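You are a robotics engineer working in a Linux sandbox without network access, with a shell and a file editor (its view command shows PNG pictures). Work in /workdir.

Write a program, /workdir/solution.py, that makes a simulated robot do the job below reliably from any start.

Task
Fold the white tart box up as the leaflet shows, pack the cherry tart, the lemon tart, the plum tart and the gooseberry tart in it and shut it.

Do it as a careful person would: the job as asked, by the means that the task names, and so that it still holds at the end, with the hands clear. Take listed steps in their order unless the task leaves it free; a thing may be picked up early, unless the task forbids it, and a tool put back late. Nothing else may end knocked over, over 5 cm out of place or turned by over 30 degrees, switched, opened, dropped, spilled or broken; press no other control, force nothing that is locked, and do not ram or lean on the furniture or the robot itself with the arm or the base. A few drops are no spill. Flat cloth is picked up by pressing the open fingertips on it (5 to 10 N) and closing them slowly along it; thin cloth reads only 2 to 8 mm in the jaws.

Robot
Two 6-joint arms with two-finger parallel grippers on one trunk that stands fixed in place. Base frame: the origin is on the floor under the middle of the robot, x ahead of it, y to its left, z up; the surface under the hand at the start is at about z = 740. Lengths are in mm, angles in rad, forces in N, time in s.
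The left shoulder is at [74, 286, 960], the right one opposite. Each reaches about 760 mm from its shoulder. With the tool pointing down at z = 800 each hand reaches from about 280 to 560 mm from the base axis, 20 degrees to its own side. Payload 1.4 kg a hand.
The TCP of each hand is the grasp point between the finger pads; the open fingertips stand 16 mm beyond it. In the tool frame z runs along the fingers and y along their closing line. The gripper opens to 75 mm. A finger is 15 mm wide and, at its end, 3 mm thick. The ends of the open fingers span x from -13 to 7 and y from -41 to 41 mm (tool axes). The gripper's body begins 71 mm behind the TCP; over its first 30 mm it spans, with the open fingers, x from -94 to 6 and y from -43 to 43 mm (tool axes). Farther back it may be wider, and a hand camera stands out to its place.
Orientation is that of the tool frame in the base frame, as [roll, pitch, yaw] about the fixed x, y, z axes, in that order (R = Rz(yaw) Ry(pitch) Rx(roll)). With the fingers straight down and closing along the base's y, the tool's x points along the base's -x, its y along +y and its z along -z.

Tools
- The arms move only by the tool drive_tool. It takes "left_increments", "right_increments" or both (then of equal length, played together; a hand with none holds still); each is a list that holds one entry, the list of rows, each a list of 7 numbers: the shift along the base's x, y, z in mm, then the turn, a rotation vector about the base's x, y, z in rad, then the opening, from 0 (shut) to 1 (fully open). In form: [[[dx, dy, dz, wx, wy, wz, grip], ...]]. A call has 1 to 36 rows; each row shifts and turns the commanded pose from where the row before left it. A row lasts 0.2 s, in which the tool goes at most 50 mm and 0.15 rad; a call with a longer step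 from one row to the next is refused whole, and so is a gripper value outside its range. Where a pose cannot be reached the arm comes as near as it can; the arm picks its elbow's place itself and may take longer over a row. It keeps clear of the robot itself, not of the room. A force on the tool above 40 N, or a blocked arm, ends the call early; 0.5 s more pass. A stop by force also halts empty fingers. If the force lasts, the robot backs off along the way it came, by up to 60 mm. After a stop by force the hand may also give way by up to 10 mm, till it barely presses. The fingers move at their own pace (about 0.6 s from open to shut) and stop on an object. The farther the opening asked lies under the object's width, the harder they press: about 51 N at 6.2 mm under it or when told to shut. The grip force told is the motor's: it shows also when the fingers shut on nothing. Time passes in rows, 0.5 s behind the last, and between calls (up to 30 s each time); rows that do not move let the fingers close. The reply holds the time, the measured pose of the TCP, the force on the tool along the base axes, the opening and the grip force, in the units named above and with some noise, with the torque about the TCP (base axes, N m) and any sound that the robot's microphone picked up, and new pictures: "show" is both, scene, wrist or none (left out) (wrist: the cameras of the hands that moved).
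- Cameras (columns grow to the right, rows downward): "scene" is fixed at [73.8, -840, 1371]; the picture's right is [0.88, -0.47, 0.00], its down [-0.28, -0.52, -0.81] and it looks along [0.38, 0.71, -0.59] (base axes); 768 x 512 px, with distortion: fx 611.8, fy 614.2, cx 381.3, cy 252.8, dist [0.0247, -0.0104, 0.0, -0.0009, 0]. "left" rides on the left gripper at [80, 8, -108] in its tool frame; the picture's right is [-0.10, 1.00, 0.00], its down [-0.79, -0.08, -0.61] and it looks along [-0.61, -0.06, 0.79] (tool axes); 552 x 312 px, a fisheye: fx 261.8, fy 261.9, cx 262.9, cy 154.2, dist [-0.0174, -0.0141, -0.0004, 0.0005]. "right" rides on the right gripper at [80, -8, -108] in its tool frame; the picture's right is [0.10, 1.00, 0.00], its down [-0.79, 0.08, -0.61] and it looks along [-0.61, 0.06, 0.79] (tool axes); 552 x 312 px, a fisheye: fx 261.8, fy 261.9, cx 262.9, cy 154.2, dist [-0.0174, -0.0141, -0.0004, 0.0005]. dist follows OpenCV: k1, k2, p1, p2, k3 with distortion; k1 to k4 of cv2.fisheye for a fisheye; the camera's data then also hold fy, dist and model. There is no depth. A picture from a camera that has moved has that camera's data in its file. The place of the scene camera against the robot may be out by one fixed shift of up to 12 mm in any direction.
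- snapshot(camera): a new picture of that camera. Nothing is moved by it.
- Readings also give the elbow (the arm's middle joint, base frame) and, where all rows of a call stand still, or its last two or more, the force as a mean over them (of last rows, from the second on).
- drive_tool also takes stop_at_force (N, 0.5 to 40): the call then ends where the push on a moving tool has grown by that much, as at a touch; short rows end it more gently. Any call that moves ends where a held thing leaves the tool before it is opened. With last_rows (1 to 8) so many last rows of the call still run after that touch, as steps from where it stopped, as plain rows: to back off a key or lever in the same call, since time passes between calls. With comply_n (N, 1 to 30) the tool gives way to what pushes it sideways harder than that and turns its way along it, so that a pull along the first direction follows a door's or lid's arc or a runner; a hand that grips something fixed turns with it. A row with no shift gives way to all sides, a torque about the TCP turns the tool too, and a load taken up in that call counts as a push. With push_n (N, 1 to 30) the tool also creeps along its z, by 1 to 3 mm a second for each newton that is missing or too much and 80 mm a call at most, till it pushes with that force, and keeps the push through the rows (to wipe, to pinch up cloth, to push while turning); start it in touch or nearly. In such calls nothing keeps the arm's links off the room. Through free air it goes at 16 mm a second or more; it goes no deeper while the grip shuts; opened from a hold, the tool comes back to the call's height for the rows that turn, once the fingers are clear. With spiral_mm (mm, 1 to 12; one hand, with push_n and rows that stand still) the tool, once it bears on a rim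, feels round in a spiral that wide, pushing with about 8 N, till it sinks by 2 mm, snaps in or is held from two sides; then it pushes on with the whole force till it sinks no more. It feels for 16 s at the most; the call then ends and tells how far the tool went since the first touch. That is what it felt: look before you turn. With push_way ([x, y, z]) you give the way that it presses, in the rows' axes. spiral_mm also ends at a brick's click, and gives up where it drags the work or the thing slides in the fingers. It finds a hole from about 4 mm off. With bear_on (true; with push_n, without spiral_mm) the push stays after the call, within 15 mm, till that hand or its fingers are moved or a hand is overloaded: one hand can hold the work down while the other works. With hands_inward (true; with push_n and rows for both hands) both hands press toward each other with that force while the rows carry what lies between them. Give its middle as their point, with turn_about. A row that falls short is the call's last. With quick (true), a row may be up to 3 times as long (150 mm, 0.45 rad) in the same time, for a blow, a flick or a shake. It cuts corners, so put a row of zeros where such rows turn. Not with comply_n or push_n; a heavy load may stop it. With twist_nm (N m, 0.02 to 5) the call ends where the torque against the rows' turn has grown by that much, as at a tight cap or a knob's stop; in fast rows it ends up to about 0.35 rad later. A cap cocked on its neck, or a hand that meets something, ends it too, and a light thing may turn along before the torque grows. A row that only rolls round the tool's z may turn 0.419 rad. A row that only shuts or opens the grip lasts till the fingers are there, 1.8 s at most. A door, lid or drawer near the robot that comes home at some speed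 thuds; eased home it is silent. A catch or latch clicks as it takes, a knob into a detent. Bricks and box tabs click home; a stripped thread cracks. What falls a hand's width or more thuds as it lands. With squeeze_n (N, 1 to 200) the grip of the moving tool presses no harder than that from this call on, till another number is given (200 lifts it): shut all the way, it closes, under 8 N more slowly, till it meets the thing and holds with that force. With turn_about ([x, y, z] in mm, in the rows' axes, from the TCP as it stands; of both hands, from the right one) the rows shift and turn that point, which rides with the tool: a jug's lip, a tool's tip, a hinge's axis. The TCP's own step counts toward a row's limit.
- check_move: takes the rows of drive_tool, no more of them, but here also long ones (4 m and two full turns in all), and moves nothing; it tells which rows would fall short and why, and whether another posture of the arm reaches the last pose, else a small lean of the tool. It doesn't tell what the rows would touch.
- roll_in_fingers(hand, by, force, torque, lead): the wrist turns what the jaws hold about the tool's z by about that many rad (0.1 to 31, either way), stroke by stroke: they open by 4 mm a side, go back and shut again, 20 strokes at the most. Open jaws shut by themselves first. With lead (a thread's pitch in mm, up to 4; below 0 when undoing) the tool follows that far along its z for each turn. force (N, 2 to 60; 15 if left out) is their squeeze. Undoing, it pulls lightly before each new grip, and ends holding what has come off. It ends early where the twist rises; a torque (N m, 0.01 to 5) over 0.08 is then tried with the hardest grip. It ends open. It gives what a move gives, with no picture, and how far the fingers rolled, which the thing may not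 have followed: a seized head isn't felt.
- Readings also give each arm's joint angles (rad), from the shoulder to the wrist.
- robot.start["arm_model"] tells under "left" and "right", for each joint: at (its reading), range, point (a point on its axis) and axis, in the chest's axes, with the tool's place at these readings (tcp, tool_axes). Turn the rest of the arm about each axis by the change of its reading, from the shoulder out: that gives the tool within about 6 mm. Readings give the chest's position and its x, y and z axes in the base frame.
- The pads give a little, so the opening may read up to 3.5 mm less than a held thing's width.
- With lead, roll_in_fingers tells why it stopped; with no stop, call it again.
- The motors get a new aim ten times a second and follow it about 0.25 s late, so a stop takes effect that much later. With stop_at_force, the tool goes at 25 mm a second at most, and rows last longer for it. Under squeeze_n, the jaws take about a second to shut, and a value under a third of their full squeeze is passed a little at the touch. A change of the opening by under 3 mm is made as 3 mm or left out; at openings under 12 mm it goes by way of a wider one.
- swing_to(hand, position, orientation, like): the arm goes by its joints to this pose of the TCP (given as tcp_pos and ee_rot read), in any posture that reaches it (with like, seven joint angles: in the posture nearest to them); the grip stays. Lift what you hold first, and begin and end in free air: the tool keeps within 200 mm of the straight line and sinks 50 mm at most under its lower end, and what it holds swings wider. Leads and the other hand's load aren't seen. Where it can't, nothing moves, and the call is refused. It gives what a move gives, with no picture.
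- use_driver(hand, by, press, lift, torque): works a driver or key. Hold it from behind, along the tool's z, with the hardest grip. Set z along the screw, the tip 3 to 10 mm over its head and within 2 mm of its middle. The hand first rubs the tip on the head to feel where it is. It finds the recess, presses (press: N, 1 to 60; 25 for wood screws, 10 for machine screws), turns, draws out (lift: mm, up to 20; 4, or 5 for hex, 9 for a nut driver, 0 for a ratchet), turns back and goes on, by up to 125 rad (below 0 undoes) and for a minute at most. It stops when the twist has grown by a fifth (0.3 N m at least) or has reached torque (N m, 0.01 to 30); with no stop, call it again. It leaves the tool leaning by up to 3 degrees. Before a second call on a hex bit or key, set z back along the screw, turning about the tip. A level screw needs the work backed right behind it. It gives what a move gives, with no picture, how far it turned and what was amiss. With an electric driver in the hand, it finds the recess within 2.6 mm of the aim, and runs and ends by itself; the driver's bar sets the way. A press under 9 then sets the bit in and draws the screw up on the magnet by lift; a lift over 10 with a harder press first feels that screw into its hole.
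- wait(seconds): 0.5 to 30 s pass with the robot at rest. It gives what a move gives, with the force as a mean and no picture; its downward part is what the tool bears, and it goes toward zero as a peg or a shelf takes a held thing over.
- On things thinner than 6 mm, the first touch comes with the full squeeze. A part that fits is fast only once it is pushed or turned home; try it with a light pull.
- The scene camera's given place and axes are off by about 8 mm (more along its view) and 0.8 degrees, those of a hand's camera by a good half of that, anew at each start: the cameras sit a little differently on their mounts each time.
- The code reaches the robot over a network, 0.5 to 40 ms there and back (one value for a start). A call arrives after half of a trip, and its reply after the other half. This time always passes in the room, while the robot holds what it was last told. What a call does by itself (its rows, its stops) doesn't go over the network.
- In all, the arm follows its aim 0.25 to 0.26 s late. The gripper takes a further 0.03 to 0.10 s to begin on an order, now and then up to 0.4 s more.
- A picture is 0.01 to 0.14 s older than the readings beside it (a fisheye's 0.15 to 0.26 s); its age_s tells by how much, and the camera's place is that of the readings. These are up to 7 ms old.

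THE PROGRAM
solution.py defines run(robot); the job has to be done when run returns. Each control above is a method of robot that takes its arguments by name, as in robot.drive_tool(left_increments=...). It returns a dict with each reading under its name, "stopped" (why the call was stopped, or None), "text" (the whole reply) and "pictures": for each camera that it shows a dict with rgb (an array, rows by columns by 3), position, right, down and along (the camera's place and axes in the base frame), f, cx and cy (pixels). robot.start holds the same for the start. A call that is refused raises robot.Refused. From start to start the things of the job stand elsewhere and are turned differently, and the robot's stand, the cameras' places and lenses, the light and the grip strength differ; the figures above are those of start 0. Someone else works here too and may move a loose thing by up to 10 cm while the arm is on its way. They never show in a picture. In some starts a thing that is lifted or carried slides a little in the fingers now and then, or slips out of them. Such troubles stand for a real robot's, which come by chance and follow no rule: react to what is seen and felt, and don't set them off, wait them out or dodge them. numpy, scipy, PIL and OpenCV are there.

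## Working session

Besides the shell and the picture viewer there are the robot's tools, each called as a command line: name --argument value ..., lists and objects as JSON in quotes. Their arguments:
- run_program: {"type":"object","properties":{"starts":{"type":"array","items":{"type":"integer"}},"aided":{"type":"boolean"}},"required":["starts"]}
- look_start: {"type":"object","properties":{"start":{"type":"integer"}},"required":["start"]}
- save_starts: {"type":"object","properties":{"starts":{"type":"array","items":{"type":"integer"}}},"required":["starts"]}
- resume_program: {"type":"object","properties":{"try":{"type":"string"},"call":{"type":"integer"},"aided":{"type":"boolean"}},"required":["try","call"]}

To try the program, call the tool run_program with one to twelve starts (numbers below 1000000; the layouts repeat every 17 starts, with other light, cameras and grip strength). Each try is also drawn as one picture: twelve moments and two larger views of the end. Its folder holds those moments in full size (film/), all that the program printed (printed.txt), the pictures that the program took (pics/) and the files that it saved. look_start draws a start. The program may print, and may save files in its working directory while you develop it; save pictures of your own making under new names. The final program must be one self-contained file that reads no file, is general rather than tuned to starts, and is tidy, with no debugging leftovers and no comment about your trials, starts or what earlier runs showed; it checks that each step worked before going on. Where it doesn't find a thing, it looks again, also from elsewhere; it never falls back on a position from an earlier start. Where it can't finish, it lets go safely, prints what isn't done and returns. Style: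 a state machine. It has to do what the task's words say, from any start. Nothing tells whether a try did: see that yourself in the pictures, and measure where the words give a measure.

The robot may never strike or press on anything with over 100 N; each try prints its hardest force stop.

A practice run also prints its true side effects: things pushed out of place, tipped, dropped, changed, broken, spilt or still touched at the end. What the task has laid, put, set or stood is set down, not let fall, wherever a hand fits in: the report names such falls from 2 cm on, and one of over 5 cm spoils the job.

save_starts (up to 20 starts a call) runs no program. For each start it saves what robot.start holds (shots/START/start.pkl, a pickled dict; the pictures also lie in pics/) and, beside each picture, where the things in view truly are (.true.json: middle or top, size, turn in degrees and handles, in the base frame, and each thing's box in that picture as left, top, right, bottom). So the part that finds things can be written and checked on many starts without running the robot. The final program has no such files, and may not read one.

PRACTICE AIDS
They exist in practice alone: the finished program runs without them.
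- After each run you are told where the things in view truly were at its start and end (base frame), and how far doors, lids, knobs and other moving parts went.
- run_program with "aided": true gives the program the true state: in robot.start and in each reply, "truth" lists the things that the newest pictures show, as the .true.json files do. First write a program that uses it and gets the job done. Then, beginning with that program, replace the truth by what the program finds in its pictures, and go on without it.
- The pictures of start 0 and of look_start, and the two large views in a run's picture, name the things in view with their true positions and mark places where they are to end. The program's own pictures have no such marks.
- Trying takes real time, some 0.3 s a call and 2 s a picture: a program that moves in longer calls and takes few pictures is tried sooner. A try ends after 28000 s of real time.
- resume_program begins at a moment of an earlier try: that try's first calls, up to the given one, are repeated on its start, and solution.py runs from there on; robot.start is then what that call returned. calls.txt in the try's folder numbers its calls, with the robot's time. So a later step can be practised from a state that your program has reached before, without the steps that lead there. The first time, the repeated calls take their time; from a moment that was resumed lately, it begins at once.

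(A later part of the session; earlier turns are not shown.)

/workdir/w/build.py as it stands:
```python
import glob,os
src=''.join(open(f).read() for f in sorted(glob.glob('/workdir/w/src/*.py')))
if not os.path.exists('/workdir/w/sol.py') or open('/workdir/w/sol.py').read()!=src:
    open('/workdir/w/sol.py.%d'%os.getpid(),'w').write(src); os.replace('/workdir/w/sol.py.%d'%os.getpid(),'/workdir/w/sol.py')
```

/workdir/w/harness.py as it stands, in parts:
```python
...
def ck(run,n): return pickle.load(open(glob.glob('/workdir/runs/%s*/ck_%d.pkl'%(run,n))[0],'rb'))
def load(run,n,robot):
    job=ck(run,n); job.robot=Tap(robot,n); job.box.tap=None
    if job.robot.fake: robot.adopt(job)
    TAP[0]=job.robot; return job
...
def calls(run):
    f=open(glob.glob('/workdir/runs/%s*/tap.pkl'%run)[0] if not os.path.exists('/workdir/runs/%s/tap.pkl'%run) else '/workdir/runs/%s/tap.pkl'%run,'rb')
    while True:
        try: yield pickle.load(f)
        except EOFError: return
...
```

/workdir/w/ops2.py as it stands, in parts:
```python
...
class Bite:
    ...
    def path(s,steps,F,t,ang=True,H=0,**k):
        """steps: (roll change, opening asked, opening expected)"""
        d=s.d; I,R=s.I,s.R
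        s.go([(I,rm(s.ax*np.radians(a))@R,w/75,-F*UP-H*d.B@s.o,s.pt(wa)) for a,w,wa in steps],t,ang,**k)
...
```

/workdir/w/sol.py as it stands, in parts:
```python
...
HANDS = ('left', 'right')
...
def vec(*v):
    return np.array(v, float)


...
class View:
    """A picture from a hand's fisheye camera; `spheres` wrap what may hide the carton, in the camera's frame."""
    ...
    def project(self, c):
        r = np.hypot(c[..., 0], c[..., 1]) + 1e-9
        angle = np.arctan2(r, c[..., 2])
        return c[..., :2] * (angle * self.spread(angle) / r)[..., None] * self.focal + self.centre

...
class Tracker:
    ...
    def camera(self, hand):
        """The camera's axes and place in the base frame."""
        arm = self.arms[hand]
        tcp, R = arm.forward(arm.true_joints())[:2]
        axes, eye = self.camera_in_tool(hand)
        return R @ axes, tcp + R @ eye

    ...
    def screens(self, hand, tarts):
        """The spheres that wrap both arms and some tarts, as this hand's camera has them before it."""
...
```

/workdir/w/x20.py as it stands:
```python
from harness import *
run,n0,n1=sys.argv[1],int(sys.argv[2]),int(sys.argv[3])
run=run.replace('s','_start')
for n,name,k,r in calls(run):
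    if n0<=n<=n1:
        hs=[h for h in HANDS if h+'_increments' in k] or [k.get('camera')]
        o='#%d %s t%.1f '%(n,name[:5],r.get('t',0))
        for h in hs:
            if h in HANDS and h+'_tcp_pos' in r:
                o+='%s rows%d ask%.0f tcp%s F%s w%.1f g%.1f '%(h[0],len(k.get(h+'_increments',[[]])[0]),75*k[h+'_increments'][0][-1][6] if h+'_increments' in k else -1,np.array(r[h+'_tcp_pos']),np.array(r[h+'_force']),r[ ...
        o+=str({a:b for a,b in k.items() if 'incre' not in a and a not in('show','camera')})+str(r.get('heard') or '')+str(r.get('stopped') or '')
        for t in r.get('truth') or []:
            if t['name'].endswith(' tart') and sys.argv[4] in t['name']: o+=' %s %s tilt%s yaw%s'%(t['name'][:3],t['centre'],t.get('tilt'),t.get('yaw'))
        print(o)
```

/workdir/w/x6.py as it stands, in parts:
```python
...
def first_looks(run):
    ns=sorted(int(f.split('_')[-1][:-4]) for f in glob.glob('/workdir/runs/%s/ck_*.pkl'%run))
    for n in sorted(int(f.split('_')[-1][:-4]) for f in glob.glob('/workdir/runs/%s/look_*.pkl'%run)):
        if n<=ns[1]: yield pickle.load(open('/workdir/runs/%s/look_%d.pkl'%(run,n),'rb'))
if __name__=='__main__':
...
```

```bash
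cd /workdir/w; cat > x21.py <<'E'
from harness import *
import glob
for pat in sys.argv[1:]:
  for d in sorted(glob.glob('/workdir/runs/%s*'%pat)):
    run=d.split('/')[-1]; cur={}; T={}
    for n,name,k,r in calls(run):
        for t in r.get('truth') or []:
            if t['name'].endswith(' tart'): T[t['name'][:3]]=(n,t)
        if name!='drive_tool': continue
        for h in HANDS:
            if h+'_increments' in k:
                rows=k[h+'_increments'][0]; tcp=np.array(r[h+'_tcp_pos'])
                if k.get('squeeze_n',99)<5 and len(rows)>=12 and rows[-1][6]==0 and T:
                    nm=min(T,key=lambda x:np.linalg.norm(T[x][1]['centre']-tcp)); cur[h]=[n,nm,[],r['t']-t0]
                if h in cur:
                    if rows[-1][6]>0:
                        n0,nm,L,dur=cur.pop(h)
                        print(run[:3]+'s'+run[9:],h[0],n0,nm,'dur%.1f Fz%.1f'%(dur,L[0][2]),' | '.join('%.1f/%.1f z%.0f %s%s'%(x[0],x[1],x[3],x[4],x[5]) for x in L[:4]))
                    else:
                        m,t=T[cur[h][1]]; R=Rotation.from_euler('xyz',r[h+'_ee_rot']).as_matrix()
                        cur[h][2].append((r[h+'_opening'],r[h+'_grip_force'],r[h+'_force'][2],tcp[2]-740,'?' if m!=n else '(%.0f %.0f %.0f)t%d'%(*((t['centre']-tcp)@R),t['tilt']),(r['stopped'] or '')[11:17]))
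        t0=r['t']
E
python x21.py 098 | cut -c1-200
```

```text
098s10 r 597 goo dur4.3 Fz2.2 43.4/4.5 z19 (8 0 4)t0 | 43.4/4.1 z37 (10 0 5)t0 | 43.4/4.1 z50 (9 2 3)t1 | 43.4/4.5 z49 (9 1 3)t1
098s10 r 626 goo dur4.6 Fz0.3 43.4/4.6 z20 (6 -1 8)t0 | 43.4/5.1 z35 (6 -1 8)t1 | 43.4/4.8 z130 (4 -3 10)t2 | 43.4/4.9 z130 (3 -3 11)t2
098s10 l 663 lem dur4.5 Fz-0.2 43.4/4.1 z33 (3 8 22)t0 | 43.4/4.7 z49 (2 8 22)t1 | 43.4/4.5 z145 (3 23 19)t1 | 43.4/4.5 z145 (4 24 19)t1
098s10 r 700 plu dur4.5 Fz-0.1 43.6/4.1 z20 (2 2 10)t0 | 43.6/4.0 z44 (2 3 10)t0 | 18.8/0.0 z49 (29 -6 36)t0row 14 | 0.0/37.8 z49 (29 -6 36)t0
098s10 r 738 plu dur2.9 Fz0.2 47.4/1.6 z20 (-4 2 11)t0 | 44.2/4.4 z42 (-4 2 11)t1 | 44.2/3.0 z125 (-3 -2 14)t4 | 44.2/3.9 z141 (-3 -3 12)t1
098s10 l 777 che dur4.3 Fz0.0 43.4/4.7 z24 (5 4 13)t0 | 43.4/4.7 z48 (6 4 14)t0 | 43.4/4.3 z149 (22 -12 14)t1 | 43.4/4.4 z149 (22 -12 15)t1
098s15 r 647 plu dur4.6 Fz0.0 42.0/5.8 z26 (-0 -1 15)t0 | 42.0/5.0 z46 (0 -1 16)t1 | 42.0/5.5 z145 (-1 -7 19)t1 | 42.0/4.9 z145 (-1 -7 19)t1
098s15 l 685 che dur4.5 Fz-0.2 46.0/2.2 z21 (-4 1 11)t0 | 46.0/2.1 z45 (-4 1 11)t1 | 46.0/2.1 z141 (-8 3 12)t1 | 46.0/2.8 z141 (-8 3 13)t1
098s15 l 711 lem dur4.5 Fz-0.6 46.4/1.9 z23 (-2 1 13)t0 | 46.4/2.3 z46 (-2 1 14)t0 | 46.4/2.0 z142 (-2 -4 15)t1 | 46.4/1.7 z142 (-2 -4 15)t1
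098s15 r 746 goo dur4.8 Fz0.5 45.1/2.9 z22 (4 0 11)t0 | 45.1/3.0 z47 (4 -0 12)t0 | 45.1/2.9 z128 (2 -3 14)t2 | 44.9/2.6 z143 (1 -2 15)t0
098s16 r 111 plu dur4.3 Fz0.6 43.4/6.1 z21 (-0 -1 11)t0 | 43.4/5.3 z45 (0 -1 12)t0 | 43.4/5.3 z57 (3 3 11)t0 | 43.4/5.2 z57 (3 3 11)t0
098s16 r 362 goo dur4.5 Fz0.8 46.6/3.0 z22 (2 1 12)t0 | 46.6/2.6 z46 (3 0 12)t0 | 46.6/2.6 z52 (4 4 12)t1 | 46.6/2.4 z54 (4 5 12)t1
098s16 l 765 che dur4.4 Fz0.6 43.7/5.2 z17 (-2 3 8)t0 | 43.7/5.3 z37 (-1 2 8)t1 | 43.7/4.7 z135 (-1 -1 7)t1 | 43.7/4.9 z135 (-1 -1 7)t1
098s16 r 802 goo dur4.4 Fz-0.2 45.3/4.1 z24 (5 -6 14)t0 | 45.3/3.1 z45 (5 -6 14)t1 | 45.3/3.4 z144 (-7 -4 16)t1 | 45.3/3.4 z144 (-7 -4 15)t1
098s16 r 838 plu dur3.5 Fz0.6 43.5/4.4 z21 (-3 3 12)t0 | 43.5/5.6 z45 (-2 2 12)t0 | 43.4/4.6 z141 (-4 -8 14)t1 | 43.4/4.9 z141 (-4 -8 14)t1
098s16 l 874 lem dur2.9 Fz-0.5 50.1/2.5 z19 (-0 -1 10)t0 | 47.7/2.2 z45 (1 -1 13)t1 | 47.7/2.8 z137 (2 -2 14)t1 | 47.7/2.5 z137 (2 -2 14)t1
098s2 r 102 plu dur2.9 Fz0.9 47.7/1.9 z19 (-5 -1 9)t0 | 47.7/1.9 z42 (-4 -1 9)t0 | 47.7/2.6 z57 (-5 1 10)t0 | 47.7/1.9 z59 (-5 1 10)t0
098s2 r 134 goo dur4.5 Fz-0.4 46.4/3.1 z20 (-0 1 10)t0 | 46.4/3.2 z46 (-0 1 10)t0 | 46.4/2.4 z56 (-1 2 11)t1 | 46.4/2.7 z56 (-1 2 11)t1
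098s2 l 694 che dur4.4 Fz-0.4 43.9/5.3 z20 (-7 1 10)t0 | 43.9/4.8 z42 (-6 1 10)t1 | 43.9/5.1 z141 (-8 -3 11)t1 | 43.9/5.3 z141 (-8 -2 10)t1
098s2 l 723 lem dur4.6 Fz0.6 46.4/2.1 z22 (-1 2 11)t0 | 46.4/2.7 z42 (-1 2 12)t1 | 46.4/2.8 z139 (-3 4 12)t1 | 46.4/2.4 z139 (-3 4 12)t1
098s2 r 760 plu dur4.4 Fz-0.4 47.7/2.1 z20 (-4 2 11)t0 | 47.7/2.1 z44 (-5 2 11)t0 | 47.7/2.2 z141 (-2 4 12)t0 | 47.7/2.2 z141 (-1 4 12)t0
098s2 r 798 goo dur3.0 Fz0.4 46.4/3.1 z21 (-4 -0 11)t0 | 46.4/2.7 z45 (-4 -1 11)t0 | 46.4/2.8 z128 (0 2 12)t5 | 46.4/3.2 z142 (-1 1 14)t2
098s21 r 65 plu dur4.4 Fz0.2 44.4/4.1 z20 (-4 1 10)t0 | 44.4/4.7 z44 (-4 0 10)t1 | 44.4/4.6 z57 (-4 2 11)t0 | 44.4/5.1 z57 (-4 3 10)t0
098s21 r 94 goo dur3.0 Fz-0.1 44.2/3.9 z22 (2 1 11)t0 | 44.4/4.4 z44 (2 0 12)t1 | 44.4/4.3 z54 (2 3 12)t1 | 44.4/3.8 z55 (2 3 12)t1
098s21 l 706 lem dur3.0 Fz0.9 45.3/3.2 z9 (-3 3 2)t0 | 45.3/3.0 z26 (-3 4 2)t1 | 45.3/4.0 z52 (-4 3 5)t1 | 45.3/3.0 z52 (-5 3 5)t1
098s21 l 733 lem dur3.5 Fz1.6 44.4/3.8 z15 (-4 5 6)t0 | 44.4/4.3 z39 (-4 5 6)t0 | 14.3/0.1 z42 (-16 65 38)t0row 10 | 0.0/2.8 z42 (-16 65 38)t0
098s21 l 770 lem dur4.6 Fz0.0 46.7/2.8 z23 (-1 1 13)t0 | 46.7/1.7 z46 (-2 1 13)t1 | 46.7/1.9 z144 (-9 3 14)t0 | 46.7/2.6 z146 (-9 2 14)t0
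098s21 r 808 plu dur4.6 Fz0.0 46.5/2.7 z18 (1 2 8)t0 | 46.5/2.1 z41 (1 2 9)t0 | 46.5/2.5 z140 (-2 -0 11)t1 | 46.5/2.7 z140 (-3 -0 11)t1
098s21 l 846 che dur4.5 Fz0.2 46.5/2.7 z25 (-6 5 16)t0 | 46.5/2.7 z48 (-5 5 15)t0 | 46.5/2.6 z143 (8 -6 16)t1 | 46.5/2.7 z143 (8 -6 16)t1
098s21 r 879 goo dur2.9 Fz0.4 45.5/3.0 z19 (-5 2 9)t0 | 45.5/2.9 z42 (-5 2 10)t0 | 45.5/2.8 z136 (-1 4 10)t1 | 45.5/2.9 z138 (-2 4 10)t0
098s22 r 114 plu dur3.0 Fz2.3 47.5/2.2 z18 (-4 -5 8)t0 | 47.5/2.3 z44 (-3 -5 8)t0 | 47.5/2.4 z56 (-3 -5 8)t0 | 47.5/2.1 z56 (-2 -4 8)t0
098s22 r 642 goo dur4.7 Fz1.7 47.0/2.3 z12 (3 1 1)t0 | 46.8/2.2 z26 (5 0 1)t1 | 46.8/2.4 z120 (7 10 2)t2 | 46.8/2.2 z120 (7 10 2)t2
098s22 l 677 lem dur4.5 Fz0.2 43.5/5.6 z22 (-3 -2 14)t0 | 43.5/5.1 z38 (-4 -1 14)t1 | 43.5/4.9 z136 (5 -5 11)t3 | 43.5/5.2 z136 (5 -6 11)t3
098s22 l 712 che dur4.5 Fz-0.1 47.5/2.0 z22 (2 -3 12)t0 | 47.5/2.6 z45 (2 -3 12)t0 | 47.5/1.3 z144 (5 9 11)t1 | 47.5/2.5 z144 (5 9 11)t1
098s22 r 750 plu dur4.5 Fz1.5 46.5/2.8 z16 (-2 -5 6)t0 | 46.5/2.7 z42 (-2 -4 6)t0 | 46.5/2.9 z130 (-5 6 11)t2 | 46.5/2.4 z130 (-6 6 10)t2
098s24 r 118 plu dur4.4 Fz0.8 44.0/4.8 z16 (1 0 6)t0 | 44.0/4.5 z28 (2 2 6)t1 | 44.0/4.2 z37 (1 5 7)t1 | 44.0/4.8 z37 (1 5 7)t1
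098s24 l 709 lem dur4.6 Fz-0.5 45.1/4.0 z18 (-0 -2 9)t0 | 45.1/3.2 z38 (1 -1 8)t0 | 45.1/3.5 z138 (1 -4 10)t1 | 45.1/3.5 z138 (1 -4 10)t1
098s24 r 745 goo dur3.5 Fz0.9 42.9/5.8 z17 (4 1 7)t0 | 42.7/5.6 z37 (4 2 7)t1 | 42.7/5.0 z135 (-1 -1 14)t2 | 42.7/4.6 z135 (-2 -2 14)t2
098s24 r 786 plu dur4.5 Fz1.6 46.6/2.1 z17 (3 3 7)t1 | 47.1/1.0 z40 (4 4 19)t1 | 16.5/0.1 z117 (117 -88 96)t180row 30 | 0.0/21.3 z117 (116 -88 96)t180
098s28 l 626 lem dur4.3 Fz-0.5 45.8/2.8 z17 (5 0 6)t0 | 45.5/3.0 z33 (5 0 7)t2 | 45.5/3.1 z128 (4 -3 6)t1 | 45.5/3.5 z128 (4 -1 6)t1
098s28 r 660 plu dur4.5 Fz0.7 46.2/2.7 z17 (-5 -2 7)t0 | 46.0/2.6 z39 (-5 -2 7)t1 | 46.2/2.7 z134 (3 7 7)t4 | 46.2/3.0 z139 (6 5 8)t1
098s28 l 696 che dur4.6 Fz0.1 46.2/2.9 z20 (-2 -0 11)t0 | 46.2/1.9 z44 (-1 1 10)t0 | 46.2/2.4 z139 (0 -0 9)t1 | 46.2/2.7 z140 (1 -1 10)t1
098s28 r 732 goo dur3.5 Fz3.5 43.5/5.7 z18 (-6 -6 8)t0 | 36.8/8.5 z44 (-5 -5 10)t0 | 38.0/6.9 z120 (-10 6 12)t9 | 38.0/7.3 z141 (-11 7 11)t0
098s29 r 65 plu dur4.3 Fz0.2 45.1/2.7 z18 (-3 -0 8)t0 | 45.1/2.6 z40 (-4 0 8)t0 | 33.5/0.0 z48 (39 86 36)t0row 9  | 11.6/0.1 z48 (39 85 36)t0
098s29 r 109 goo dur4.5 Fz-1.1 46.5/1.6 z21 (5 1 10)t0 | 46.5/2.3 z35 (4 1 11)t1 | 46.5/2.2 z54 (6 2 9)t1 | 46.5/2.3 z53 (6 2 9)t1
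098s29 r 141 plu dur4.6 Fz-0.8 46.1/1.6 z21 (-0 1 11)t0 | 46.1/2.2 z41 (-0 0 11)t0 | 46.1/2.3 z56 (1 3 11)t0 | 46.1/2.3 z56 (2 2 11)t0
098s29 r 771 goo dur4.5 Fz0.2 46.5/2.2 z19 (-2 3 9)t0 | 46.5/2.0 z42 (-2 3 10)t0 | 46.5/2.3 z125 (-5 -4 10)t14 | 46.5/2.2 z139 (-9 -2 9)t2
098s29 l 806 lem dur4.5 Fz-0.5 44.7/2.6 z22 (-6 -3 13)t0 | 44.8/3.1 z46 (-6 -1 13)t0 | 44.8/2.5 z146 (-0 -8 16)t1 | 44.8/2.9 z146 (-0 -8 16)t1
098s29 r 844 plu dur4.3 Fz-0.5 45.0/2.8 z23 (-3 1 13)t0 | 45.0/2.4 z45 (-3 2 13)t0 | 45.0/2.8 z131 (-6 -3 14)t4 | 45.0/3.1 z142 (-6 -5 13)t1
098s29 l 880 che dur3.4 Fz0.4 46.0/2.5 z22 (3 0 11)t0 | 46.0/2.6 z47 (3 -0 11)t0 | 46.0/2.4 z143 (8 9 14)t2 | 46.0/1.6 z143 (8 9 14)t2
098s31 r 114 plu dur4.3 Fz-0.2 45.2/3.4 z20 (-6 1 10)t0 | 45.2/3.2 z44 (-6 1 11)t1 | 45.2/3.1 z56 (-6 3 11)t1 | 45.2/3.8 z56 (-6 2 11)t1
098s31 r 656 goo dur2.9 Fz0.3 46.5/2.9 z21 (5 -0 10)t0 | 46.5/2.3 z37 (5 -1 10)t1 | 46.5/2.8 z129 (1 -2 11)t1 | 46.5/2.2 z129 (-0 -2 11)t1
098s31 l 691 lem dur4.6 Fz0.1 46.2/2.7 z20 (-8 -2 11)t0 | 46.4/3.4 z40 (-7 -2 11)t1 | 46.2/2.6 z140 (-6 1 10)t0 | 46.2/2.3 z140 (-6 1 11)t0
098s31 l 732 che dur3.5 Fz0.9 44.1/4.3 z19 (-4 -1 9)t0 | 44.1/4.4 z42 (-3 -0 9)t0 | 44.1/4.3 z142 (-6 -1 10)t1 | 44.1/4.2 z142 (-6 -1 10)t1
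098s31 r 767 plu dur4.5 Fz0.7 46.4/2.6 z21 (0 2 11)t0 | 46.4/2.6 z44 (1 3 11)t0 | 46.4/2.6 z139 (4 1 13)t1 | 46.4/3.1 z148 (5 1 12)t0
098s45 l 676 lem dur4.7 Fz-0.9 45.0/3.0 z18 (3 0 7)t0 | 45.0/2.9 z37 (3 -1 7)t1 | 45.0/3.4 z133 (5 -2 9)t0 | 45.0/2.9 z133 (5 -1 9)t0
098s45 r 714 plu dur4.3 Fz2.0 44.0/3.6 z16 (0 -2 6)t0 | 44.0/3.8 z40 (1 -1 7)t0 | 44.0/3.3 z139 (13 1 5)t2 | 44.0/3.2 z139 (12 0 6)t2
098s45 l 752 che dur4.7 Fz1.0 42.0/5.6 z20 (-2 -0 10)t0 | 42.0/5.6 z44 (-2 1 10)t0 | 42.0/5.5 z140 (-1 -1 9)t1 | 42.0/5.8 z140 (-1 -1 10)t1
098s45 r 787 goo dur3.0 Fz0.5 46.5/1.9 z19 (-6 -5 9)t0 | 46.5/1.7 z43 (-5 -7 9)t0 | 18.0/0.1 z47 (2 -83 33)t0row 8  | 0.2/0.1 z47 (2 -83 32)t0
098s45 r 824 goo dur2.9 Fz-0.3 46.2/2.6 z20 (-0 -5 10)t0 | 46.2/2.0 z42 (-1 -4 10)t0 | 46.2/2.1 z137 (-12 -8 9)t1 | 46.2/2.1 z137 (-12 -8 9)t1
098s8 l 115 lem dur4.5 Fz0.6 46.8/2.7 z24 (-1 5 14)t0 | 46.8/2.8 z43 (-1 3 14)t0 | 46.8/2.9 z56 (-1 2 13)t0 | 46.8/3.2 z56 (-2 2 14)t0
098s8 r 144 goo dur2.9 Fz0.8 46.6/3.0 z19 (-5 -3 9)t0 | 46.6/3.1 z42 (-5 -2 9)t0 | 46.6/3.2 z52 (-5 -3 10)t1 | 46.6/2.8 z53 (-5 -3 10)t1
098s8 l 666 lem dur4.5 Fz0.8 47.5/2.2 z23 (-4 4 14)t0 | 47.5/2.7 z46 (-3 4 15)t0 | 47.5/2.1 z144 (-1 8 15)t0 | 47.5/2.7 z144 (-1 9 15)t0
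098s8 l 699 lem dur3.7 Fz0.0 45.6/3.9 z26 (4 9 13)t0 | 45.6/3.0 z48 (4 8 13)t0 | 45.6/3.4 z109 (4 8 12)t0 | 45.6/3.5 z143 (1 6 12)t1
098s8 l 730 lem dur2.9 Fz-0.3 47.3/2.5 z26 (7 8 13)t0 | 47.3/2.7 z48 (7 8 13)t0 | 47.3/2.8 z111 (7 7 13)t0 | 47.3/2.6 z144 (4 7 14)t0
098s8 r 769 goo dur4.5 Fz0.5 46.6/3.3 z22 (-8 -2 12)t0 | 46.6/2.9 z45 (-8 -2 13)t0 | 46.6/3.2 z272 (-8 -4 12)t4 | 46.6/2.8 z271 (-17 -7 10)t12
098s8 r 808 plu dur4.5 Fz0.7 46.6/3.0 z22 (-1 -4 12)t0 | 46.6/3.0 z46 (-1 -4 12)t0 | 46.6/2.8 z276 (-1 -5 13)t0 | 46.6/3.0 z273 (-6 8 12)t8
098s8 l 844 che dur2.9 Fz1.3 47.8/2.8 z18 (-10 -5 6)t0 | 47.8/2.2 z42 (-9 -6 6)t1 | 47.8/1.5 z147 (-0 -10 20)t1 | 47.8/2.0 z147 (-1 -10 20)t1
```

```bash
cd /workdir/w; cat > x22.py <<'E'
from harness import *
import glob
run,n0,n1=sys.argv[1].replace('s','_start'),int(sys.argv[2]),int(sys.argv[3]); P=vec(*map(float,sys.argv[4:7]))
tiles=[]
for n in range(n0,n1):
    f='/workdir/runs/%s/look_%d.pkl'%(run,n)
    if os.path.exists(f):
        _,hand,box,pic,T,fresh=pickle.load(open(f,'rb'))
        v=View(pic,[]) if False else None
        axes,eye=box.camera(hand)
        v=View(pic,box.screens(hand,[]))
        px=v.project((P[None]-eye)@axes)[0]
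        if 20<px[0]<532 and 10<px[1]<302:
            im=pic['rgb'].copy(); c=cv2.getRectSubPix(im,(100,100),tuple(map(float,px))); c=cv2.resize(c,(300,300),interpolation=cv2.INTER_CUBIC)
            cv2.putText(c,'%d%s'%(n,hand[0]),(5,20),0,0.6,(255,0,0),2); tiles.append(c)
tiles=tiles[:8]; tiles+=[tiles[0]*0]*(-len(tiles)%4)
cv2.imwrite('m.png',np.vstack([np.hstack(tiles[i:i+4]) for i in range(0,len(tiles),4)])[...,::-1])
E
python x22.py 098s24 796 930 624 -186 750; cp m.png m1.png; grep -n "UPSET\|left the tool" ../runs/093_start29/log.txt | head; python x20.py 093s29 60 75 cherry | cut -c1-230
```

```text
88:    UPSET in look < move_carton < advance
105:    #471 >> stopped in row 1 (left hand): the held thing left the tool; the commanded pose is now the measured one 
150:    UPSET in look < team_up < __enter__ < raise_lid
187:    #821 >> stopped in row 4 (left hand): the held thing left the tool; the commanded pose is now the measured one 
188:    UPSET in check_grip < set_down < move_tart < pack
#60 drive t86.1 l rows13 ask75 tcp[402.5 173.  756.4] F[ 0.4  0.6 30.1] w74.8 g0.0 {} che [340.0, 308.0, 750.0] tilt0 yaw-178.0
#61 drive t89.7 l rows15 ask59 tcp[414.3 178.4 765.2] F[-1.3 -0.9 23.1] w61.5 g10.6 {'squeeze_n': 17} che [340.0, 308.0, 750.0] tilt0 yaw-178.0
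#62 drive t95.2 l rows25 ask75 tcp[405.4 171.5 829.8] F[-0.7 -0.4 -1.1] w75.0 g0.1 {'squeeze_n': 200} che [340.0, 308.0, 750.0] tilt0 yaw-178.0
#63 drive t96.7 l rows4 ask75 tcp[407.5 169.9 806.6] F[ 0.  -0.2 -0.4] w75.0 g0.0 {} che [340.0, 308.0, 750.0] tilt0 yaw-178.0
#64 snaps t0.0 {} che [340.0, 308.0, 750.0] tilt0 yaw-178.0
#65 drive t97.7 l rows1 ask75 tcp[406.9 171.1 805.8] F[ 0.4  0.2 -0.1] w75.0 g0.1 {} che [340.0, 308.0, 750.0] tilt0 yaw-178.0
#66 drive t98.6 l rows2 ask75 tcp[406.4 171.5 774.6] F[0.4 0.3 0.3] w75.0 g0.1 {} che [340.0, 308.0, 750.0] tilt0 yaw-178.0
#67 drive t99.3 l rows1 ask75 tcp[405.5 171.9 771.8] F[ 0.9 -0.2 -0.6] w75.0 g0.1 {} che [340.0, 308.0, 750.0] tilt0 yaw-178.0
#68 drive t100.1 l rows1 ask75 tcp[405.2 172.5 770.9] F[-1.2  0.5  0. ] w75.0 g0.1 {} che [340.0, 308.0, 750.0] tilt0 yaw-178.0
#69 drive t100.8 l rows1 ask75 tcp[405.9 172.1 773.3] F[ 0.   0.  -0.2] w75.0 g0.0 {} che [340.0, 308.0, 750.0] tilt0 yaw-178.0
#70 drive t103.3 l rows10 ask75 tcp[407.9 173.9 759.1] F[-4.9 -2.1 20.9] w74.6 g0.1 {} che [340.0, 308.0, 750.0] tilt0 yaw-178.0
#71 drive t106.4 l rows13 ask60 tcp[428.2 183.3 769.5] F[-1.9 -0.2 18.2] w61.0 g0.0 {'squeeze_n': 10} che [340.0, 308.0, 750.0] tilt0 yaw-178.0
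#72 drive t112.0 l rows25 ask75 tcp[405.6 172.8 833.2] F[ 0.1 -0.2 -0.8] w75.0 g0.1 {'squeeze_n': 200} che [340.0, 308.0, 750.0] tilt0 yaw-178.0
#73 drive t112.9 l rows2 ask75 tcp[407.6 173.7 807.1] F[ 0.3 -0.1  1.4] w75.0 g0.1 {} che [340.0, 308.0, 750.0] tilt0 yaw-178.0
#74 snaps t0.0 {} che [340.0, 308.0, 750.0] tilt0 yaw-178.0
#75 drive t113.9 l rows1 ask75 tcp[407.6 175.  806.9] F[-0.1  0.2  0.4] w75.0 g0.0 {} che [340.0, 308.0, 750.0] tilt0 yaw-178.0
```

View /workdir/w/m.png

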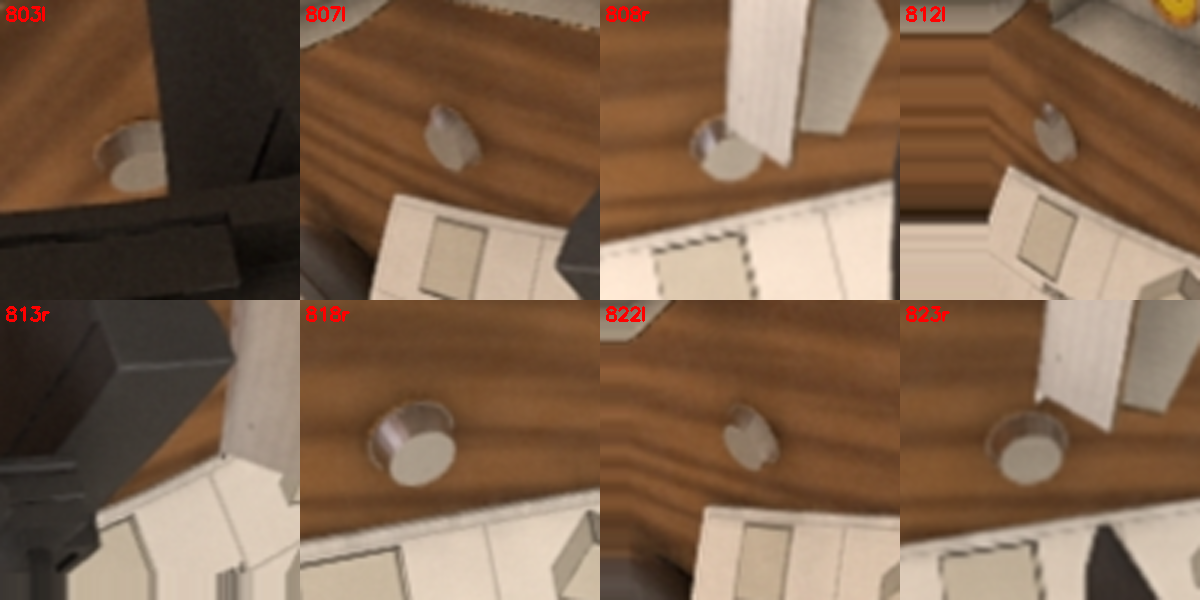

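```bash
cd /workdir/w; awk '/^class Plan/,/^class Bite/' src/d_plan.py | head -60; awk '/^GRIP/,0' src/d_plan.py; awk '/^class View/,/^class Carton|^class Tracker/' src/b_see.py | head -90
```

```text
GRIP = vec(-3, 0, 0)
SLOTS = [vec(u, v, CARD) for v in (-38, 26) for u in (33, -33)]


class Grasp:
    """The jaws stand on both sides of a tart's rim, to take it or to set it down."""
    touched = ()

    def __init__(self, foot, name, hand, yaw, pitch, opening, grip=GRIP):
        self.foot, self.tart, self.hand, self.variant = foot, name, hand, (name, hand, yaw, pitch, opening)
        R = ori(yaw, pitch)
        way = lambda up, back=0: Way(foot + (TART_HEIGHT + up) * Z - back * R[:, 2], R, opening, point=grip)
        boxed = opening < OPEN
        self.hover, self.near, self.down = way(50 + 20 * boxed, 50), way(36 + 32 * boxed), way(0)

    def ways(self):
        return [self.hover, self.near, blend(self.near, self.down, 0.7), self.down]


class Route:
    """A hand that holds a tart goes straight from corner to corner."""
    touched = ()

    def __init__(self, hand, corners):
        self.hand, self.corners = hand, corners
        self.legs = [(a, b, between(a, b, 20, 0.15)) for a, b in itertools.pairwise(corners)]
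        self.length = sum(count for _, _, count in self.legs)

    def ways(self):
        return [blend(a, b, k / count)._replace(opening=OPEN) for a, b, count in self.legs for k in range(count + 1)]


def grasps(foot, name, arm, pitch, opening, headings=(0, -25, 25, -50, 50, -90, 90)):
    """Grasps whose heading is told from the line between the arm's root and the tart."""
    x, y, _ = foot - arm.root
    return [Grasp(foot, name, arm.name, np.degrees(np.arctan2(y, x)) + heading, pitch, opening) for heading in headings]


def boxed_grasps(box, foot, name, arm, pitch):
    return [Grasp(foot, name, arm.name, box.yaw + yaw + more, pitch, 64) for yaw in (45, -45, 135, -135)
            for more in (0, -15, 15)]
class View:
    """A picture from a hand's fisheye camera; `spheres` wrap what may hide the carton, in the camera's frame."""

    def __init__(self, picture, spheres):
        self.rgb = picture['rgb']
        self.focal, self.centre = vec(picture['f'], picture['fy']), vec(picture['cx'], picture['cy'])
        self.dist = picture['dist']
        log = np.log(cv2.GaussianBlur(self.rgb.astype(np.float32), (0, 0), 0.7) + 4)
        self.tint = log[..., :2] - log[..., 1:]
        lum, warm, red = log.mean(2), self.tint.sum(2), self.tint[..., 0]
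        bright = lum > np.percentile(lum, 88)
        lum = lum - np.median(lum[bright])
        warm, red = (a - np.percentile(a[bright], 30) for a in (warm, red))
        self.light, self.blue = np.exp(lum), np.exp(lum - warm / 2)
        self.card = np.clip((0.52 - warm) / 0.25, 0, 1) * np.clip((lum + 1.35) / 0.3, 0, 1)
        rays = self.rays(np.dstack(np.meshgrid(np.arange(lum.shape[1]), np.arange(lum.shape[0]))))
        covered = lambda more: (rays @ spheres[:, :3].T > np.sqrt(
            ((spheres[:, :3] ** 2).sum(1) - (spheres[:, 3] + more) ** 2).clip(0))).any(2)
        dark = ((lum < -0.6) & covered(14) | (lum < -1.35)) & (warm < 0.3) & (red < 0.4) | covered(-3)
        dark = cv2.morphologyEx(np.uint8(dark), cv2.MORPH_OPEN, np.ones((5, 5)))
        self.hidden = np.float32(cv2.dilate(dark, np.ones((7, 7))))

    def spread(self, angle):
        k, a = self.dist, np.minimum(angle * angle, 2.6)
        return 1 + a * (k[0] + a * (k[1] + a * (k[2] + a * k[3])))

    def project(self, c):
        r = np.hypot(c[..., 0], c[..., 1]) + 1e-9
        angle = np.arctan2(r, c[..., 2])
        return c[..., :2] * (angle * self.spread(angle) / r)[..., None] * self.focal + self.centre

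    def rays(self, pixels):
        m = (pixels - self.centre) / self.focal
        angle = r = np.linalg.norm(m, axis=-1, keepdims=True) + 1e-9
        for _ in range(8):
            angle = r / self.spread(angle)
        return np.concatenate([m * np.sin(angle) / r, np.cos(angle)], -1)

    @staticmethod
    def sample(image, pixels, outside=0):
        if not pixels.size:
            return np.zeros(pixels.shape[:-1])
        grid = np.float32(pixels).reshape(-1, pixels.shape[-2], 2)
        return cv2.remap(np.float32(image), grid, None, cv2.INTER_LINEAR,
                         borderValue=outside).reshape(pixels.shape[:-1])

    def finger_end(self, guess):
        """The pixel of a dark fingertip's end, if it stands against something light."""
        x0, y0 = int(guess[0]) - 30, int(guess[1]) - 32
        patch = cv2.resize(np.float32(self.rgb[y0:y0 + 75, x0:x0 + 60, 0]), None, fx=4, fy=4,
                           interpolation=cv2.INTER_CUBIC)
        dark = np.percentile(patch[-40:], 15)
        level = dark * 1.3 + 5
        for _ in range(2):
            mask = cv2.morphologyEx(np.uint8(patch < level), cv2.MORPH_OPEN, np.ones((5, 5)))
            count, labels, stats, _ = cv2.connectedComponentsWithStats(mask)
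            k = 1 + np.argmax(stats[1:, 4]) if count > 1 else 0
            top = stats[k, 1]
            if top < 24:
                return None
            x = np.nonzero(labels[top:top + 8] == k)[1].mean()
            behind = np.median(patch[top - 20:top - 8, max(int(x) - 10, 0):int(x) + 10])
            level = (dark + behind) / 2
        end = vec(x0 + (x + 0.5) / 4 - 0.5, y0 + top / 4 - 0.5)
        return end if behind > 2 * dark and self.card[int(end[1]) - 5, int(end[0])] > 0.7 else None

    def edges(self, R, eye, angles, in_picture=True):
        """The carton's edges that a camera with axes R at `eye` (both in the carton's frame) should show."""
        frames = panel_frames(angles)
        placed = lambda v: np.einsum('nij,nj->ni', frames[0][OWNER], v)
        dot = lambda a, b: (a * b).sum(1)
        along, outward, face = placed(ALONG), placed(OUTWARD), frames[0][OWNER][:, :, 2]
        place = placed(SPOT) + frames[1][OWNER]
        ray = unit(place - eye)
        across = unit(np.cross(along, ray))
        across *= np.sign(dot(across, outward))[:, None]
        inside = dot(ray, face) < 0
        inside &= (KIND != CREASE) | (dot(ray, frames[0][PARENT][:, :, 2]) < 0)
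        corner = (KIND == CREASE) * np.tan(np.radians(angles[OWNER].clip(0, 100)) / 2)
        lip = np.where(inside, CARD / 2, -CARD / 2)[:, None] * (Z - corner[:, None] * OUTWARD)
        place = place + placed(lip)
        far = np.linalg.norm(place - eye, axis=1)
        depth = first_hit(frames, eye, place - 0.6 * outward)[1]
        seen = (1 - depth) * far < 3 + CARD / np.maximum(np.abs(dot(ray, face)), 0.15)
        step = across * far[:, None] / self.focal[0]
        behind, depth = first_hit(frames, eye, place + 2 * step)
        free = (behind < 0) & (first_hit(frames, eye, place + 5 * step)[0] < 0)
        flat = (np.abs(angles[OWNER]) < 17) | (KIND == SLOT)
        raw = (KIND == CUT) & (-dot(ray, outward) * CARD * self.focal[0] / far > 1.2)
        over_table = place[:, 2] < -260 * ray[:, 2]
```

```bash
cd /workdir/w; cat dry2.py; grep -n "NO ROUTE" ../runs/098*/log.txt; sed -n 1,12p ../runs/098_start8/log.txt | cut -c1-200; python - <<'E'
from harness import *
j=ck('098_start8',0); print(j.arms['left'].limits, j.arms['right'].limits)
E
```

```text
import sys; sys.path.insert(0,'/workdir/w')
from harness import *
import json
os.chdir('/tmp')
class Fake:
    Refused=Exception
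    def __init__(s,n):
        s.start=pickle.load(open(f'/workdir/shots/{n}/start.pkl','rb')); s.start['truth']=json.load(open(f'/workdir/shots/{n}/pics/000_scene.true.json'))['things']; s.start.update(stopped=None,text='')
        s.arms={h:Arm(h,s.start) for h in HANDS}; s.r=dict(s.start); s.worst={}; s.rows=0; s.calls=0
    def adopt(s,job):
        for h in HANDS: s.arms[h].command=job.arms[h].command
    def snapshot(s,camera): return {k:s.start[k] for k in ('pictures','truth')}
    def check_move(s,**k): return dict(s.r,text='fine')
    def wait(s,**k): return s.r
    def drive_tool(s,**k):
        s.calls+=1; s.r=dict(s.r); n=max(len(v[0]) for kk,v in k.items() if kk.endswith('increments')); s.rows+=n; assert n<=36
        for i in range(n):
            for h,a in s.arms.items():
                if h+'_increments' in k:
                    r=np.array(k[h+'_increments'][0][i]); assert np.linalg.norm(r[:3])<=50 and np.linalg.norm(r[3:6])<=0.15,r
                    a.command=a.command[0]+r[:3],rot(r[3:6])@a.command[1]; a.opening=max(2.3,75*r[6])
                a.q,spare=a.inverse(*a.command); m=min((a.q-a.limits[:,0]).min(),(a.limits[:,1]-a.q).min())
                if spare<0 or m<0: s.flag('reach '+h,min(spare,m*200))
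            H=[a.hull(a.q,a.opening) for a in s.arms.values()]; g=(np.linalg.norm(H[0][:,None]-H[1],axis=2)-HULL_RADIUS-HULL_RADIUS[:,None]).min()
            if g<8: s.flag('gap',g)
        for h,a in s.arms.items():
            q=np.zeros(7); q[JOINTS]=a.q; s.r.update({h+'_joint angles':q,h+'_tcp_pos':a.command[0],h+'_ee_rot':Rotation.from_matrix(a.command[1]).as_euler('xyz'),h+'_opening':a.opening})
        if s.worst: print('  !call',s.calls,{k:round(v) for k,v in s.worst.items()},[a.command[0].round().tolist() for a in s.arms.values()]); s.worst={}
        return s.r
    def flag(s,k,v): s.worst[k]=min(s.worst.get(k,99),v)
def things(j):
    T={}
    for c in ('scene','left','right'):
        for t in json.load(open(f'/workdir/shots/{j.robot.robot.k}/pics/000_{c}.true.json'))['things']: T[t['name']]=t
    b=T['white tart box']; j.box.R=turn(Z,b['yaw']-180); j.box.origin=vec(*b['centre'][:2],740)-j.box.R[:,1]*1.8; j.carton_seen=True
    j.table.tarts={n:vec(*T[n+' tart']['centre'][:2],740) for n in FILLINGS}; c=j.table.cells
    j.table.edge=float(os.environ.get('EDGE',{10:312,11:320}.get(j.robot.robot.k,176))); j.table.bare[:]=(c[...,0]>min(b['centre'][0]-150,220))&(np.abs(c[...,1])<600)
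    j.table.white[:]=(c[...,0]>b['centre'][0]+200)&(np.abs(c[...,1]-b['centre'][1]+70)<200); j.table.bare&=~j.table.white
    under=(cdist(c.reshape(-1,3),j.box.marks()).min(1)<30).reshape(c.shape[:2]); j.table.bare&=~under
def look(j,hand,view=None):
    for n,(a,d) in (j.box.guesses or [{}])[0].items(): j.box.expect(n,a,d)
    for n in j.box.ranges:
        if j.box[n]>60 and n!='inner' and 'ear' not in n: j.box.expect(n,86 if 'wing' in n else 77 if 'side' in n else 58,1)
    if j.stage==len(STATES)-1 and j.tries['shut the lid']>1: j.box.expect('lid',92,1); j.box.expect('back',88,1); j.box.expect('flap',90,1)
    j.box.ranges,j.box.guesses={},[]
def count(j,h,v):
    for n,f in list(j.table.tarts.items()):
        if j.in_carton(f): j.table.packed[n]=(j.table.tarts.pop(n)-j.box.origin)@j.box.R
_ft=Worker.find_tarts
def ft(j,chart=False):
    for x,y,yaw,pitch in TABLE_LOOKOUTS: j.go({h:j.lookout(h,x,y*a.side,yaw,pitch) for h,a in j.arms.items()})
Worker.survey=lambda j,*a:things(j); Worker.look=look; Worker.find_tarts=ft; Worker.spot_tart=lambda *a:0; Worker.count_packed=count; Rig.view=lambda *a:None
Tracker.see_carton=lambda *a:True; Folder.grip_point=lambda *a:GRIP; Folder.check_grip=lambda *a:None; Arm.correct=lambda s:0
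_f=Fake.__init__
def init(s,n): _f(s,n); s.k=n
Fake.__init__=init; Fake.Refused=KeyboardInterrupt
if __name__=='__main__':
    for n in sys.argv[1:] or [14]:
        f=Fake(int(n)); t=time.time(); j=fresh(f); j.work()
        print(n,'dry done',f.calls,'calls',f.rows,'rows %.0f s'%(time.time()-t))
../runs/098_start10/log.txt:183:    carry NO ROUTE
../runs/098_start16/log.txt:192:    carry NO ROUTE
../runs/098_start8/log.txt:157:    carry NO ROUTE
../runs/098_start8/log.txt:166:    carry NO ROUTE
../runs/098_start8/log.txt:175:    carry NO ROUTE
../runs/098_start8/log.txt:184:    carry NO ROUTE
#0 t0 find the things
    #5 l q0.77 (357 -26 y-30) d(-2 +2 -0.5)
    #5 r q0.85 (357 -26 y-30) d(+3 +3 +0.1)
    #12 r q0.68 (357 -26 y-30) d(+5 +5 +0.5)
    #16 r q0.79 (357 -26 y-30) d(+5 +5 +0.5)
    #23 l q0.83 (357 -26 y-30) d(-2 +10 +1.7)
    #27 l q0.77 (357 -26 y-30) d(-1 +9 +1.5)
    #65 find_tarts  l(502 198)d(-10 +16) p(330 -402)d(+10 +6) g(412 -340)d(+10 +10) c(210 292)d(-17 +6)
#65 t83 raise a side
    goal [369.  20. 740.] edge 176.0 in way ['lemon', 'gooseberry']
    room 25 far side(right,-60,0,5,38)
    #69 r q0.66 (357 -26 y-30) d(+1 +11 +1.7)
[[-2.6  3. ]
 [-1.5  2.1]
 [ 0.   3.1]
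 [-1.5  1.5]
 [ 0.   3.1]
 [-2.1  2.1]] [[-2.6  3. ]
 [-1.5  2.1]
 [ 0.   3.1]
 [-1.5  1.5]
 [ 0.   3.1]
 [-2.1  2.1]]
```

```bash
cd /workdir/w; sed -n 140,192p ../runs/098_start8/log.txt | cut -c1-200; sed -n 172,190p ../runs/098_start10/log.txt | cut -c1-200;  sed -n 183,197p ../runs/098_start16/log.txt | cut -c1-200
```

```text
    room 8 (left,45,-70,5,-28,15) (right,5)
    #630 l q0.53 (377 12 y-6) d(+0 +8 +2.4) ri=89/83 in=90/99!
    #651 l q0.71/0.69/0.72/0.73 (378 18 y-5) d(+1 +9 +1.7) ri=89/83 in=90/99! ba=44/43 li=?/14
    #651 count_packed  p(330 -402)d(+10 +6) c(210 292)d(-17 +6) l(512 270)d(-10 +20) g(445 -402)d(+20 +14)
#651 t1400 pack the tarts
    room 21 (lemon,left,-4,5,75) (lemon,left,-33,5,64)
    #655 spot_tart  p(330 -402)d(+10 +6) c(210 292)d(-17 +6) g(445 -402)d(+20 +14) l(513 268)d(-9 +18)
    #660 spot_tart  p(330 -402)d(+10 +6) c(210 292)d(-17 +6) g(445 -402)d(+20 +14) l(510 267)d(-12 +17)
    carry (118 247 48) (-0 150 48) (-0 150 118)
    #670 l q0.74 (378 18 y-5) d(+1 +8 +1.7) ri=89/83 in=90/99!
    grip [-3.  0.  0.] w47.5
    #686 l q0.70 (378 18 y-5) d(+1 +9 +1.8) ri=89/83 in=90/100!
    #686 count_packed  p(330 -402)d(+10 +6) c(210 292)d(-17 +6) g(445 -402)d(+20 +14) l(355 50)d(+2 +9)in(-27 21 z12)
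#686 t1442 pack the tarts
    room 21 (lemon,left,-48,5,64) (lemon,left,-33,5,64)
    #688 spot_tart  p(330 -402)d(+10 +6) c(210 292)d(-17 +6) g(445 -402)d(+20 +14) l(354 46)d(+1 +5)in(-27 21 z12)
    #693 spot_tart  p(330 -402)d(+10 +6) c(210 292)d(-17 +6) g(445 -402)d(+20 +14) l(350 48)d(-3 +7)in(-27 21 z12)
    carry NO ROUTE
    #704 l q0.67 (378 18 y-5) d(+1 +9 +1.9) ri=89/83 in=90/100!
    grip [-3.2 -0.   0. ] w45.6
    #719 l q0.70 (378 18 y-5) d(+1 +9 +1.9) ri=89/83 in=90/100!
    #719 count_packed  p(330 -402)d(+10 +6) c(210 292)d(-17 +6) g(445 -402)d(+20 +14) l(357 52)d(+2 +8)in(-25 24 z12)
#719 t1475 pack the tarts
    room 21 (lemon,left,-48,5,64) (lemon,left,-33,5,64)
    #721 spot_tart  p(330 -402)d(+10 +6) c(210 292)d(-17 +6) g(445 -402)d(+20 +14) l(354 51)d(-1 +7)in(-25 24 z12)
    #726 spot_tart  p(330 -402)d(+10 +6) c(210 292)d(-17 +6) g(445 -402)d(+20 +14) l(355 50)d(-0 +6)in(-25 24 z12)
    carry NO ROUTE
    #735 l q0.69 (378 18 y-5) d(+1 +9 +1.9) ri=89/83 in=90/100! FW=?/88
    grip [-3.  0.  0.] w47.3
    #751 l q0.67 (378 18 y-5) d(+1 +10 +2.0) ri=89/83 in=90/101!
    #751 count_packed  p(330 -402)d(+10 +6) c(210 292)d(-17 +6) g(445 -402)d(+20 +14) L(351 55)d(+3 +8)in(-32 26 z12)
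#751 t1507 pack the tarts
    room 17 (gooseberry,right,-15,5,75) (gooseberry,right,132,5,64)
    #758 spot_tart  p(330 -402)d(+10 +6) c(210 292)d(-17 +6) g(442 -404)d(+18 +11) L(351 55)d(+3 +8)in(-32 26 z12)
    #763 spot_tart  p(330 -402)d(+10 +6) c(210 292)d(-17 +6) g(440 -405)d(+15 +10) L(351 55)d(+3 +8)in(-32 26 z12)
    carry NO ROUTE
    #774 r q0.62 (378 18 y-5) d(+2 +10 +1.9) ri=89/83
    grip [-3.  0.  0.] w46.6
    #791 l q0.66 (378 18 y-5) d(+2 +10 +1.9) ri=89/83 in=90/102!
    #791 count_packed  p(330 -402)d(+10 +6) c(210 292)d(-17 +6) L(351 55)d(+3 +8)in(-32 26 z12) G(408 -11)d(+3 +11)in(31 -38 z12)
#791 t1573 pack the tarts
    room 17 (plum,right,-21,5,75) (plum,right,42,5,64)
    #798 spot_tart  c(210 292)d(-17 +6) p(335 -404)d(+15 +6) L(351 55)d(+3 +8)in(-32 26 z12) G(408 -11)d(+3 +11)in(31 -38 z12)
    #802 spot_tart  c(210 292)d(-17 +6) p(337 -404)d(+17 +4) L(351 55)d(+3 +8)in(-32 26 z12) G(408 -11)d(+3 +11)in(31 -38 z12)
    carry NO ROUTE
    #813 r q0.67 (378 18 y-5) d(+1 +9 +1.9) ri=89/83
    grip [-2.8 -0.  -0. ] w46.6
    #832 l q0.66 (378 18 y-5) d(+1 +10 +1.9) ri=89/84 in=90/104!
    #832 count_packed  c(210 292)d(-17 +6) L(351 55)d(+3 +8)in(-32 26 z12) P(345 -11)d(+4 +8)in(-33 -40 z12) G(408 -11)d(+3 +11)in(31 -38 z12)
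#832 t1637 pack the tarts
    room 15 (cherry,left,22,-12,75) (cherry,left,-138,-12,64)
    #836 spot_tart  c(214 292)d(-14 +6) L(351 55)d(+3 +8)in(-32 26 z12) P(345 -11)d(+4 +8)in(-33 -40 z12) G(408 -11)d(+3 +11)in(31 -38 z12)
    #841 spot_tart  c(211 290)d(-16 +4) L(351 55)d(+3 +8)in(-32 26 z12) P(345 -11)d(+4 +8)in(-33 -40 z12) G(408 -11)d(+3 +11)in(31 -38 z12)
    room 15 (cherry,left,-8,5,75) (cherry,left,-133,5,64)
    #766 spot_tart  c(393 256)d(-19 +18) L(377 14)d(-12 +9)in(-31 24 z12) P(379 -46)d(-10 +8)in(-31 -35 z12) G(443 -42)d(-11 +11)in(34 -34 z12)
    #771 spot_tart  c(390 254)d(-22 +16) L(377 14)d(-12 +9)in(-31 24 z12) P(379 -46)d(-10 +8)in(-31 -35 z12) G(443 -42)d(-11 +11)in(34 -34 z12)
    carry (-8 262 48) (-0 150 48) (-0 150 118)
    #781 l FAIL0.49 (420 -19 y0) d(-13 +12 +1.8)
    #781 l FAIL0.50 (420 -19 y0) d(-12 +2 +1.8)
    UPSET in look < set_down < move_tart < pack
#783 t1654 find the carton again
    #787 r q0.80 (420 -19 y0) d(-12 +8 +1.8) ba=?/43
#790 t1665 put the tart down
    room 15 (cherry,left,-133,5,64)
    carry NO ROUTE
    #792 l q0.50 (420 -19 y0) d(-13 +10 +1.9)
    grip [-3.  0.  0.] w43.4
    #808 l q0.68 (420 -19 y0) d(-12 +10 +1.8)
    #808 count_packed  C(444 19)d(-13 +11)in(37 27 z12) L(378 13)d(-11 +8)in(-31 24 z12) P(378 -47)d(-11 +7)in(-31 -35 z12) G(444 -42)d(-10 +11)in(34 -34 z12)
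#808 t1684 pack the tarts
#808 t1684 shut the lid
    #815 r q0.77/0.75/0.71 (420 -19 y0) d(-12 +10 +1.8) li=13/16
    room 19 (plum,right,-18,5,75) (plum,right,48,5,64)
    #830 spot_tart  l(290 435)d(+0 -3) p(426 -418)d(-9 -12) C(424 27)d(-0 -10)in(33 25 z12) G(362 27)d(+0 -8)in(-29 27 z12)
    #835 spot_tart  l(290 435)d(+0 -3) p(426 -416)d(-8 -10) C(424 27)d(-0 -10)in(33 25 z12) G(362 27)d(+0 -8)in(-29 27 z12)
    carry (13 -418 49) (205 -251 49) (216 -93 49) (206 -96 118)
    #842 r FAIL0.11 (363 12 y7) d(+29 -11 -4.1) ri=88/82 in=91/98!
    #842 r q0.73 (363 12 y7) d(-7 -11 -0.9) ri=88/82 in=91/98!
    UPSET in look < set_down < move_tart < pack
#844 t1803 put the tart down
    room 19 (plum,right,51,5,64)
    carry NO ROUTE
    #846 r q0.79 (363 12 y7) d(-5 -10 -1.1) ri=88/82 in=91/98!
    grip [-3.  0.  0.] w43.4
    #863 l q0.62 (363 12 y7) d(-4 -9 -1.2) ri=88/82 in=91/98!
    #863 count_packed  l(290 435)d(+0 -3) C(393 32)d(-1 -9)in(34 25 z12) P(333 -37)d(-3 -9)in(-32 -37 z12) G(331 29)d(-1 -7)in(-28 27 z12)
#863 t1831 pack the tarts
```

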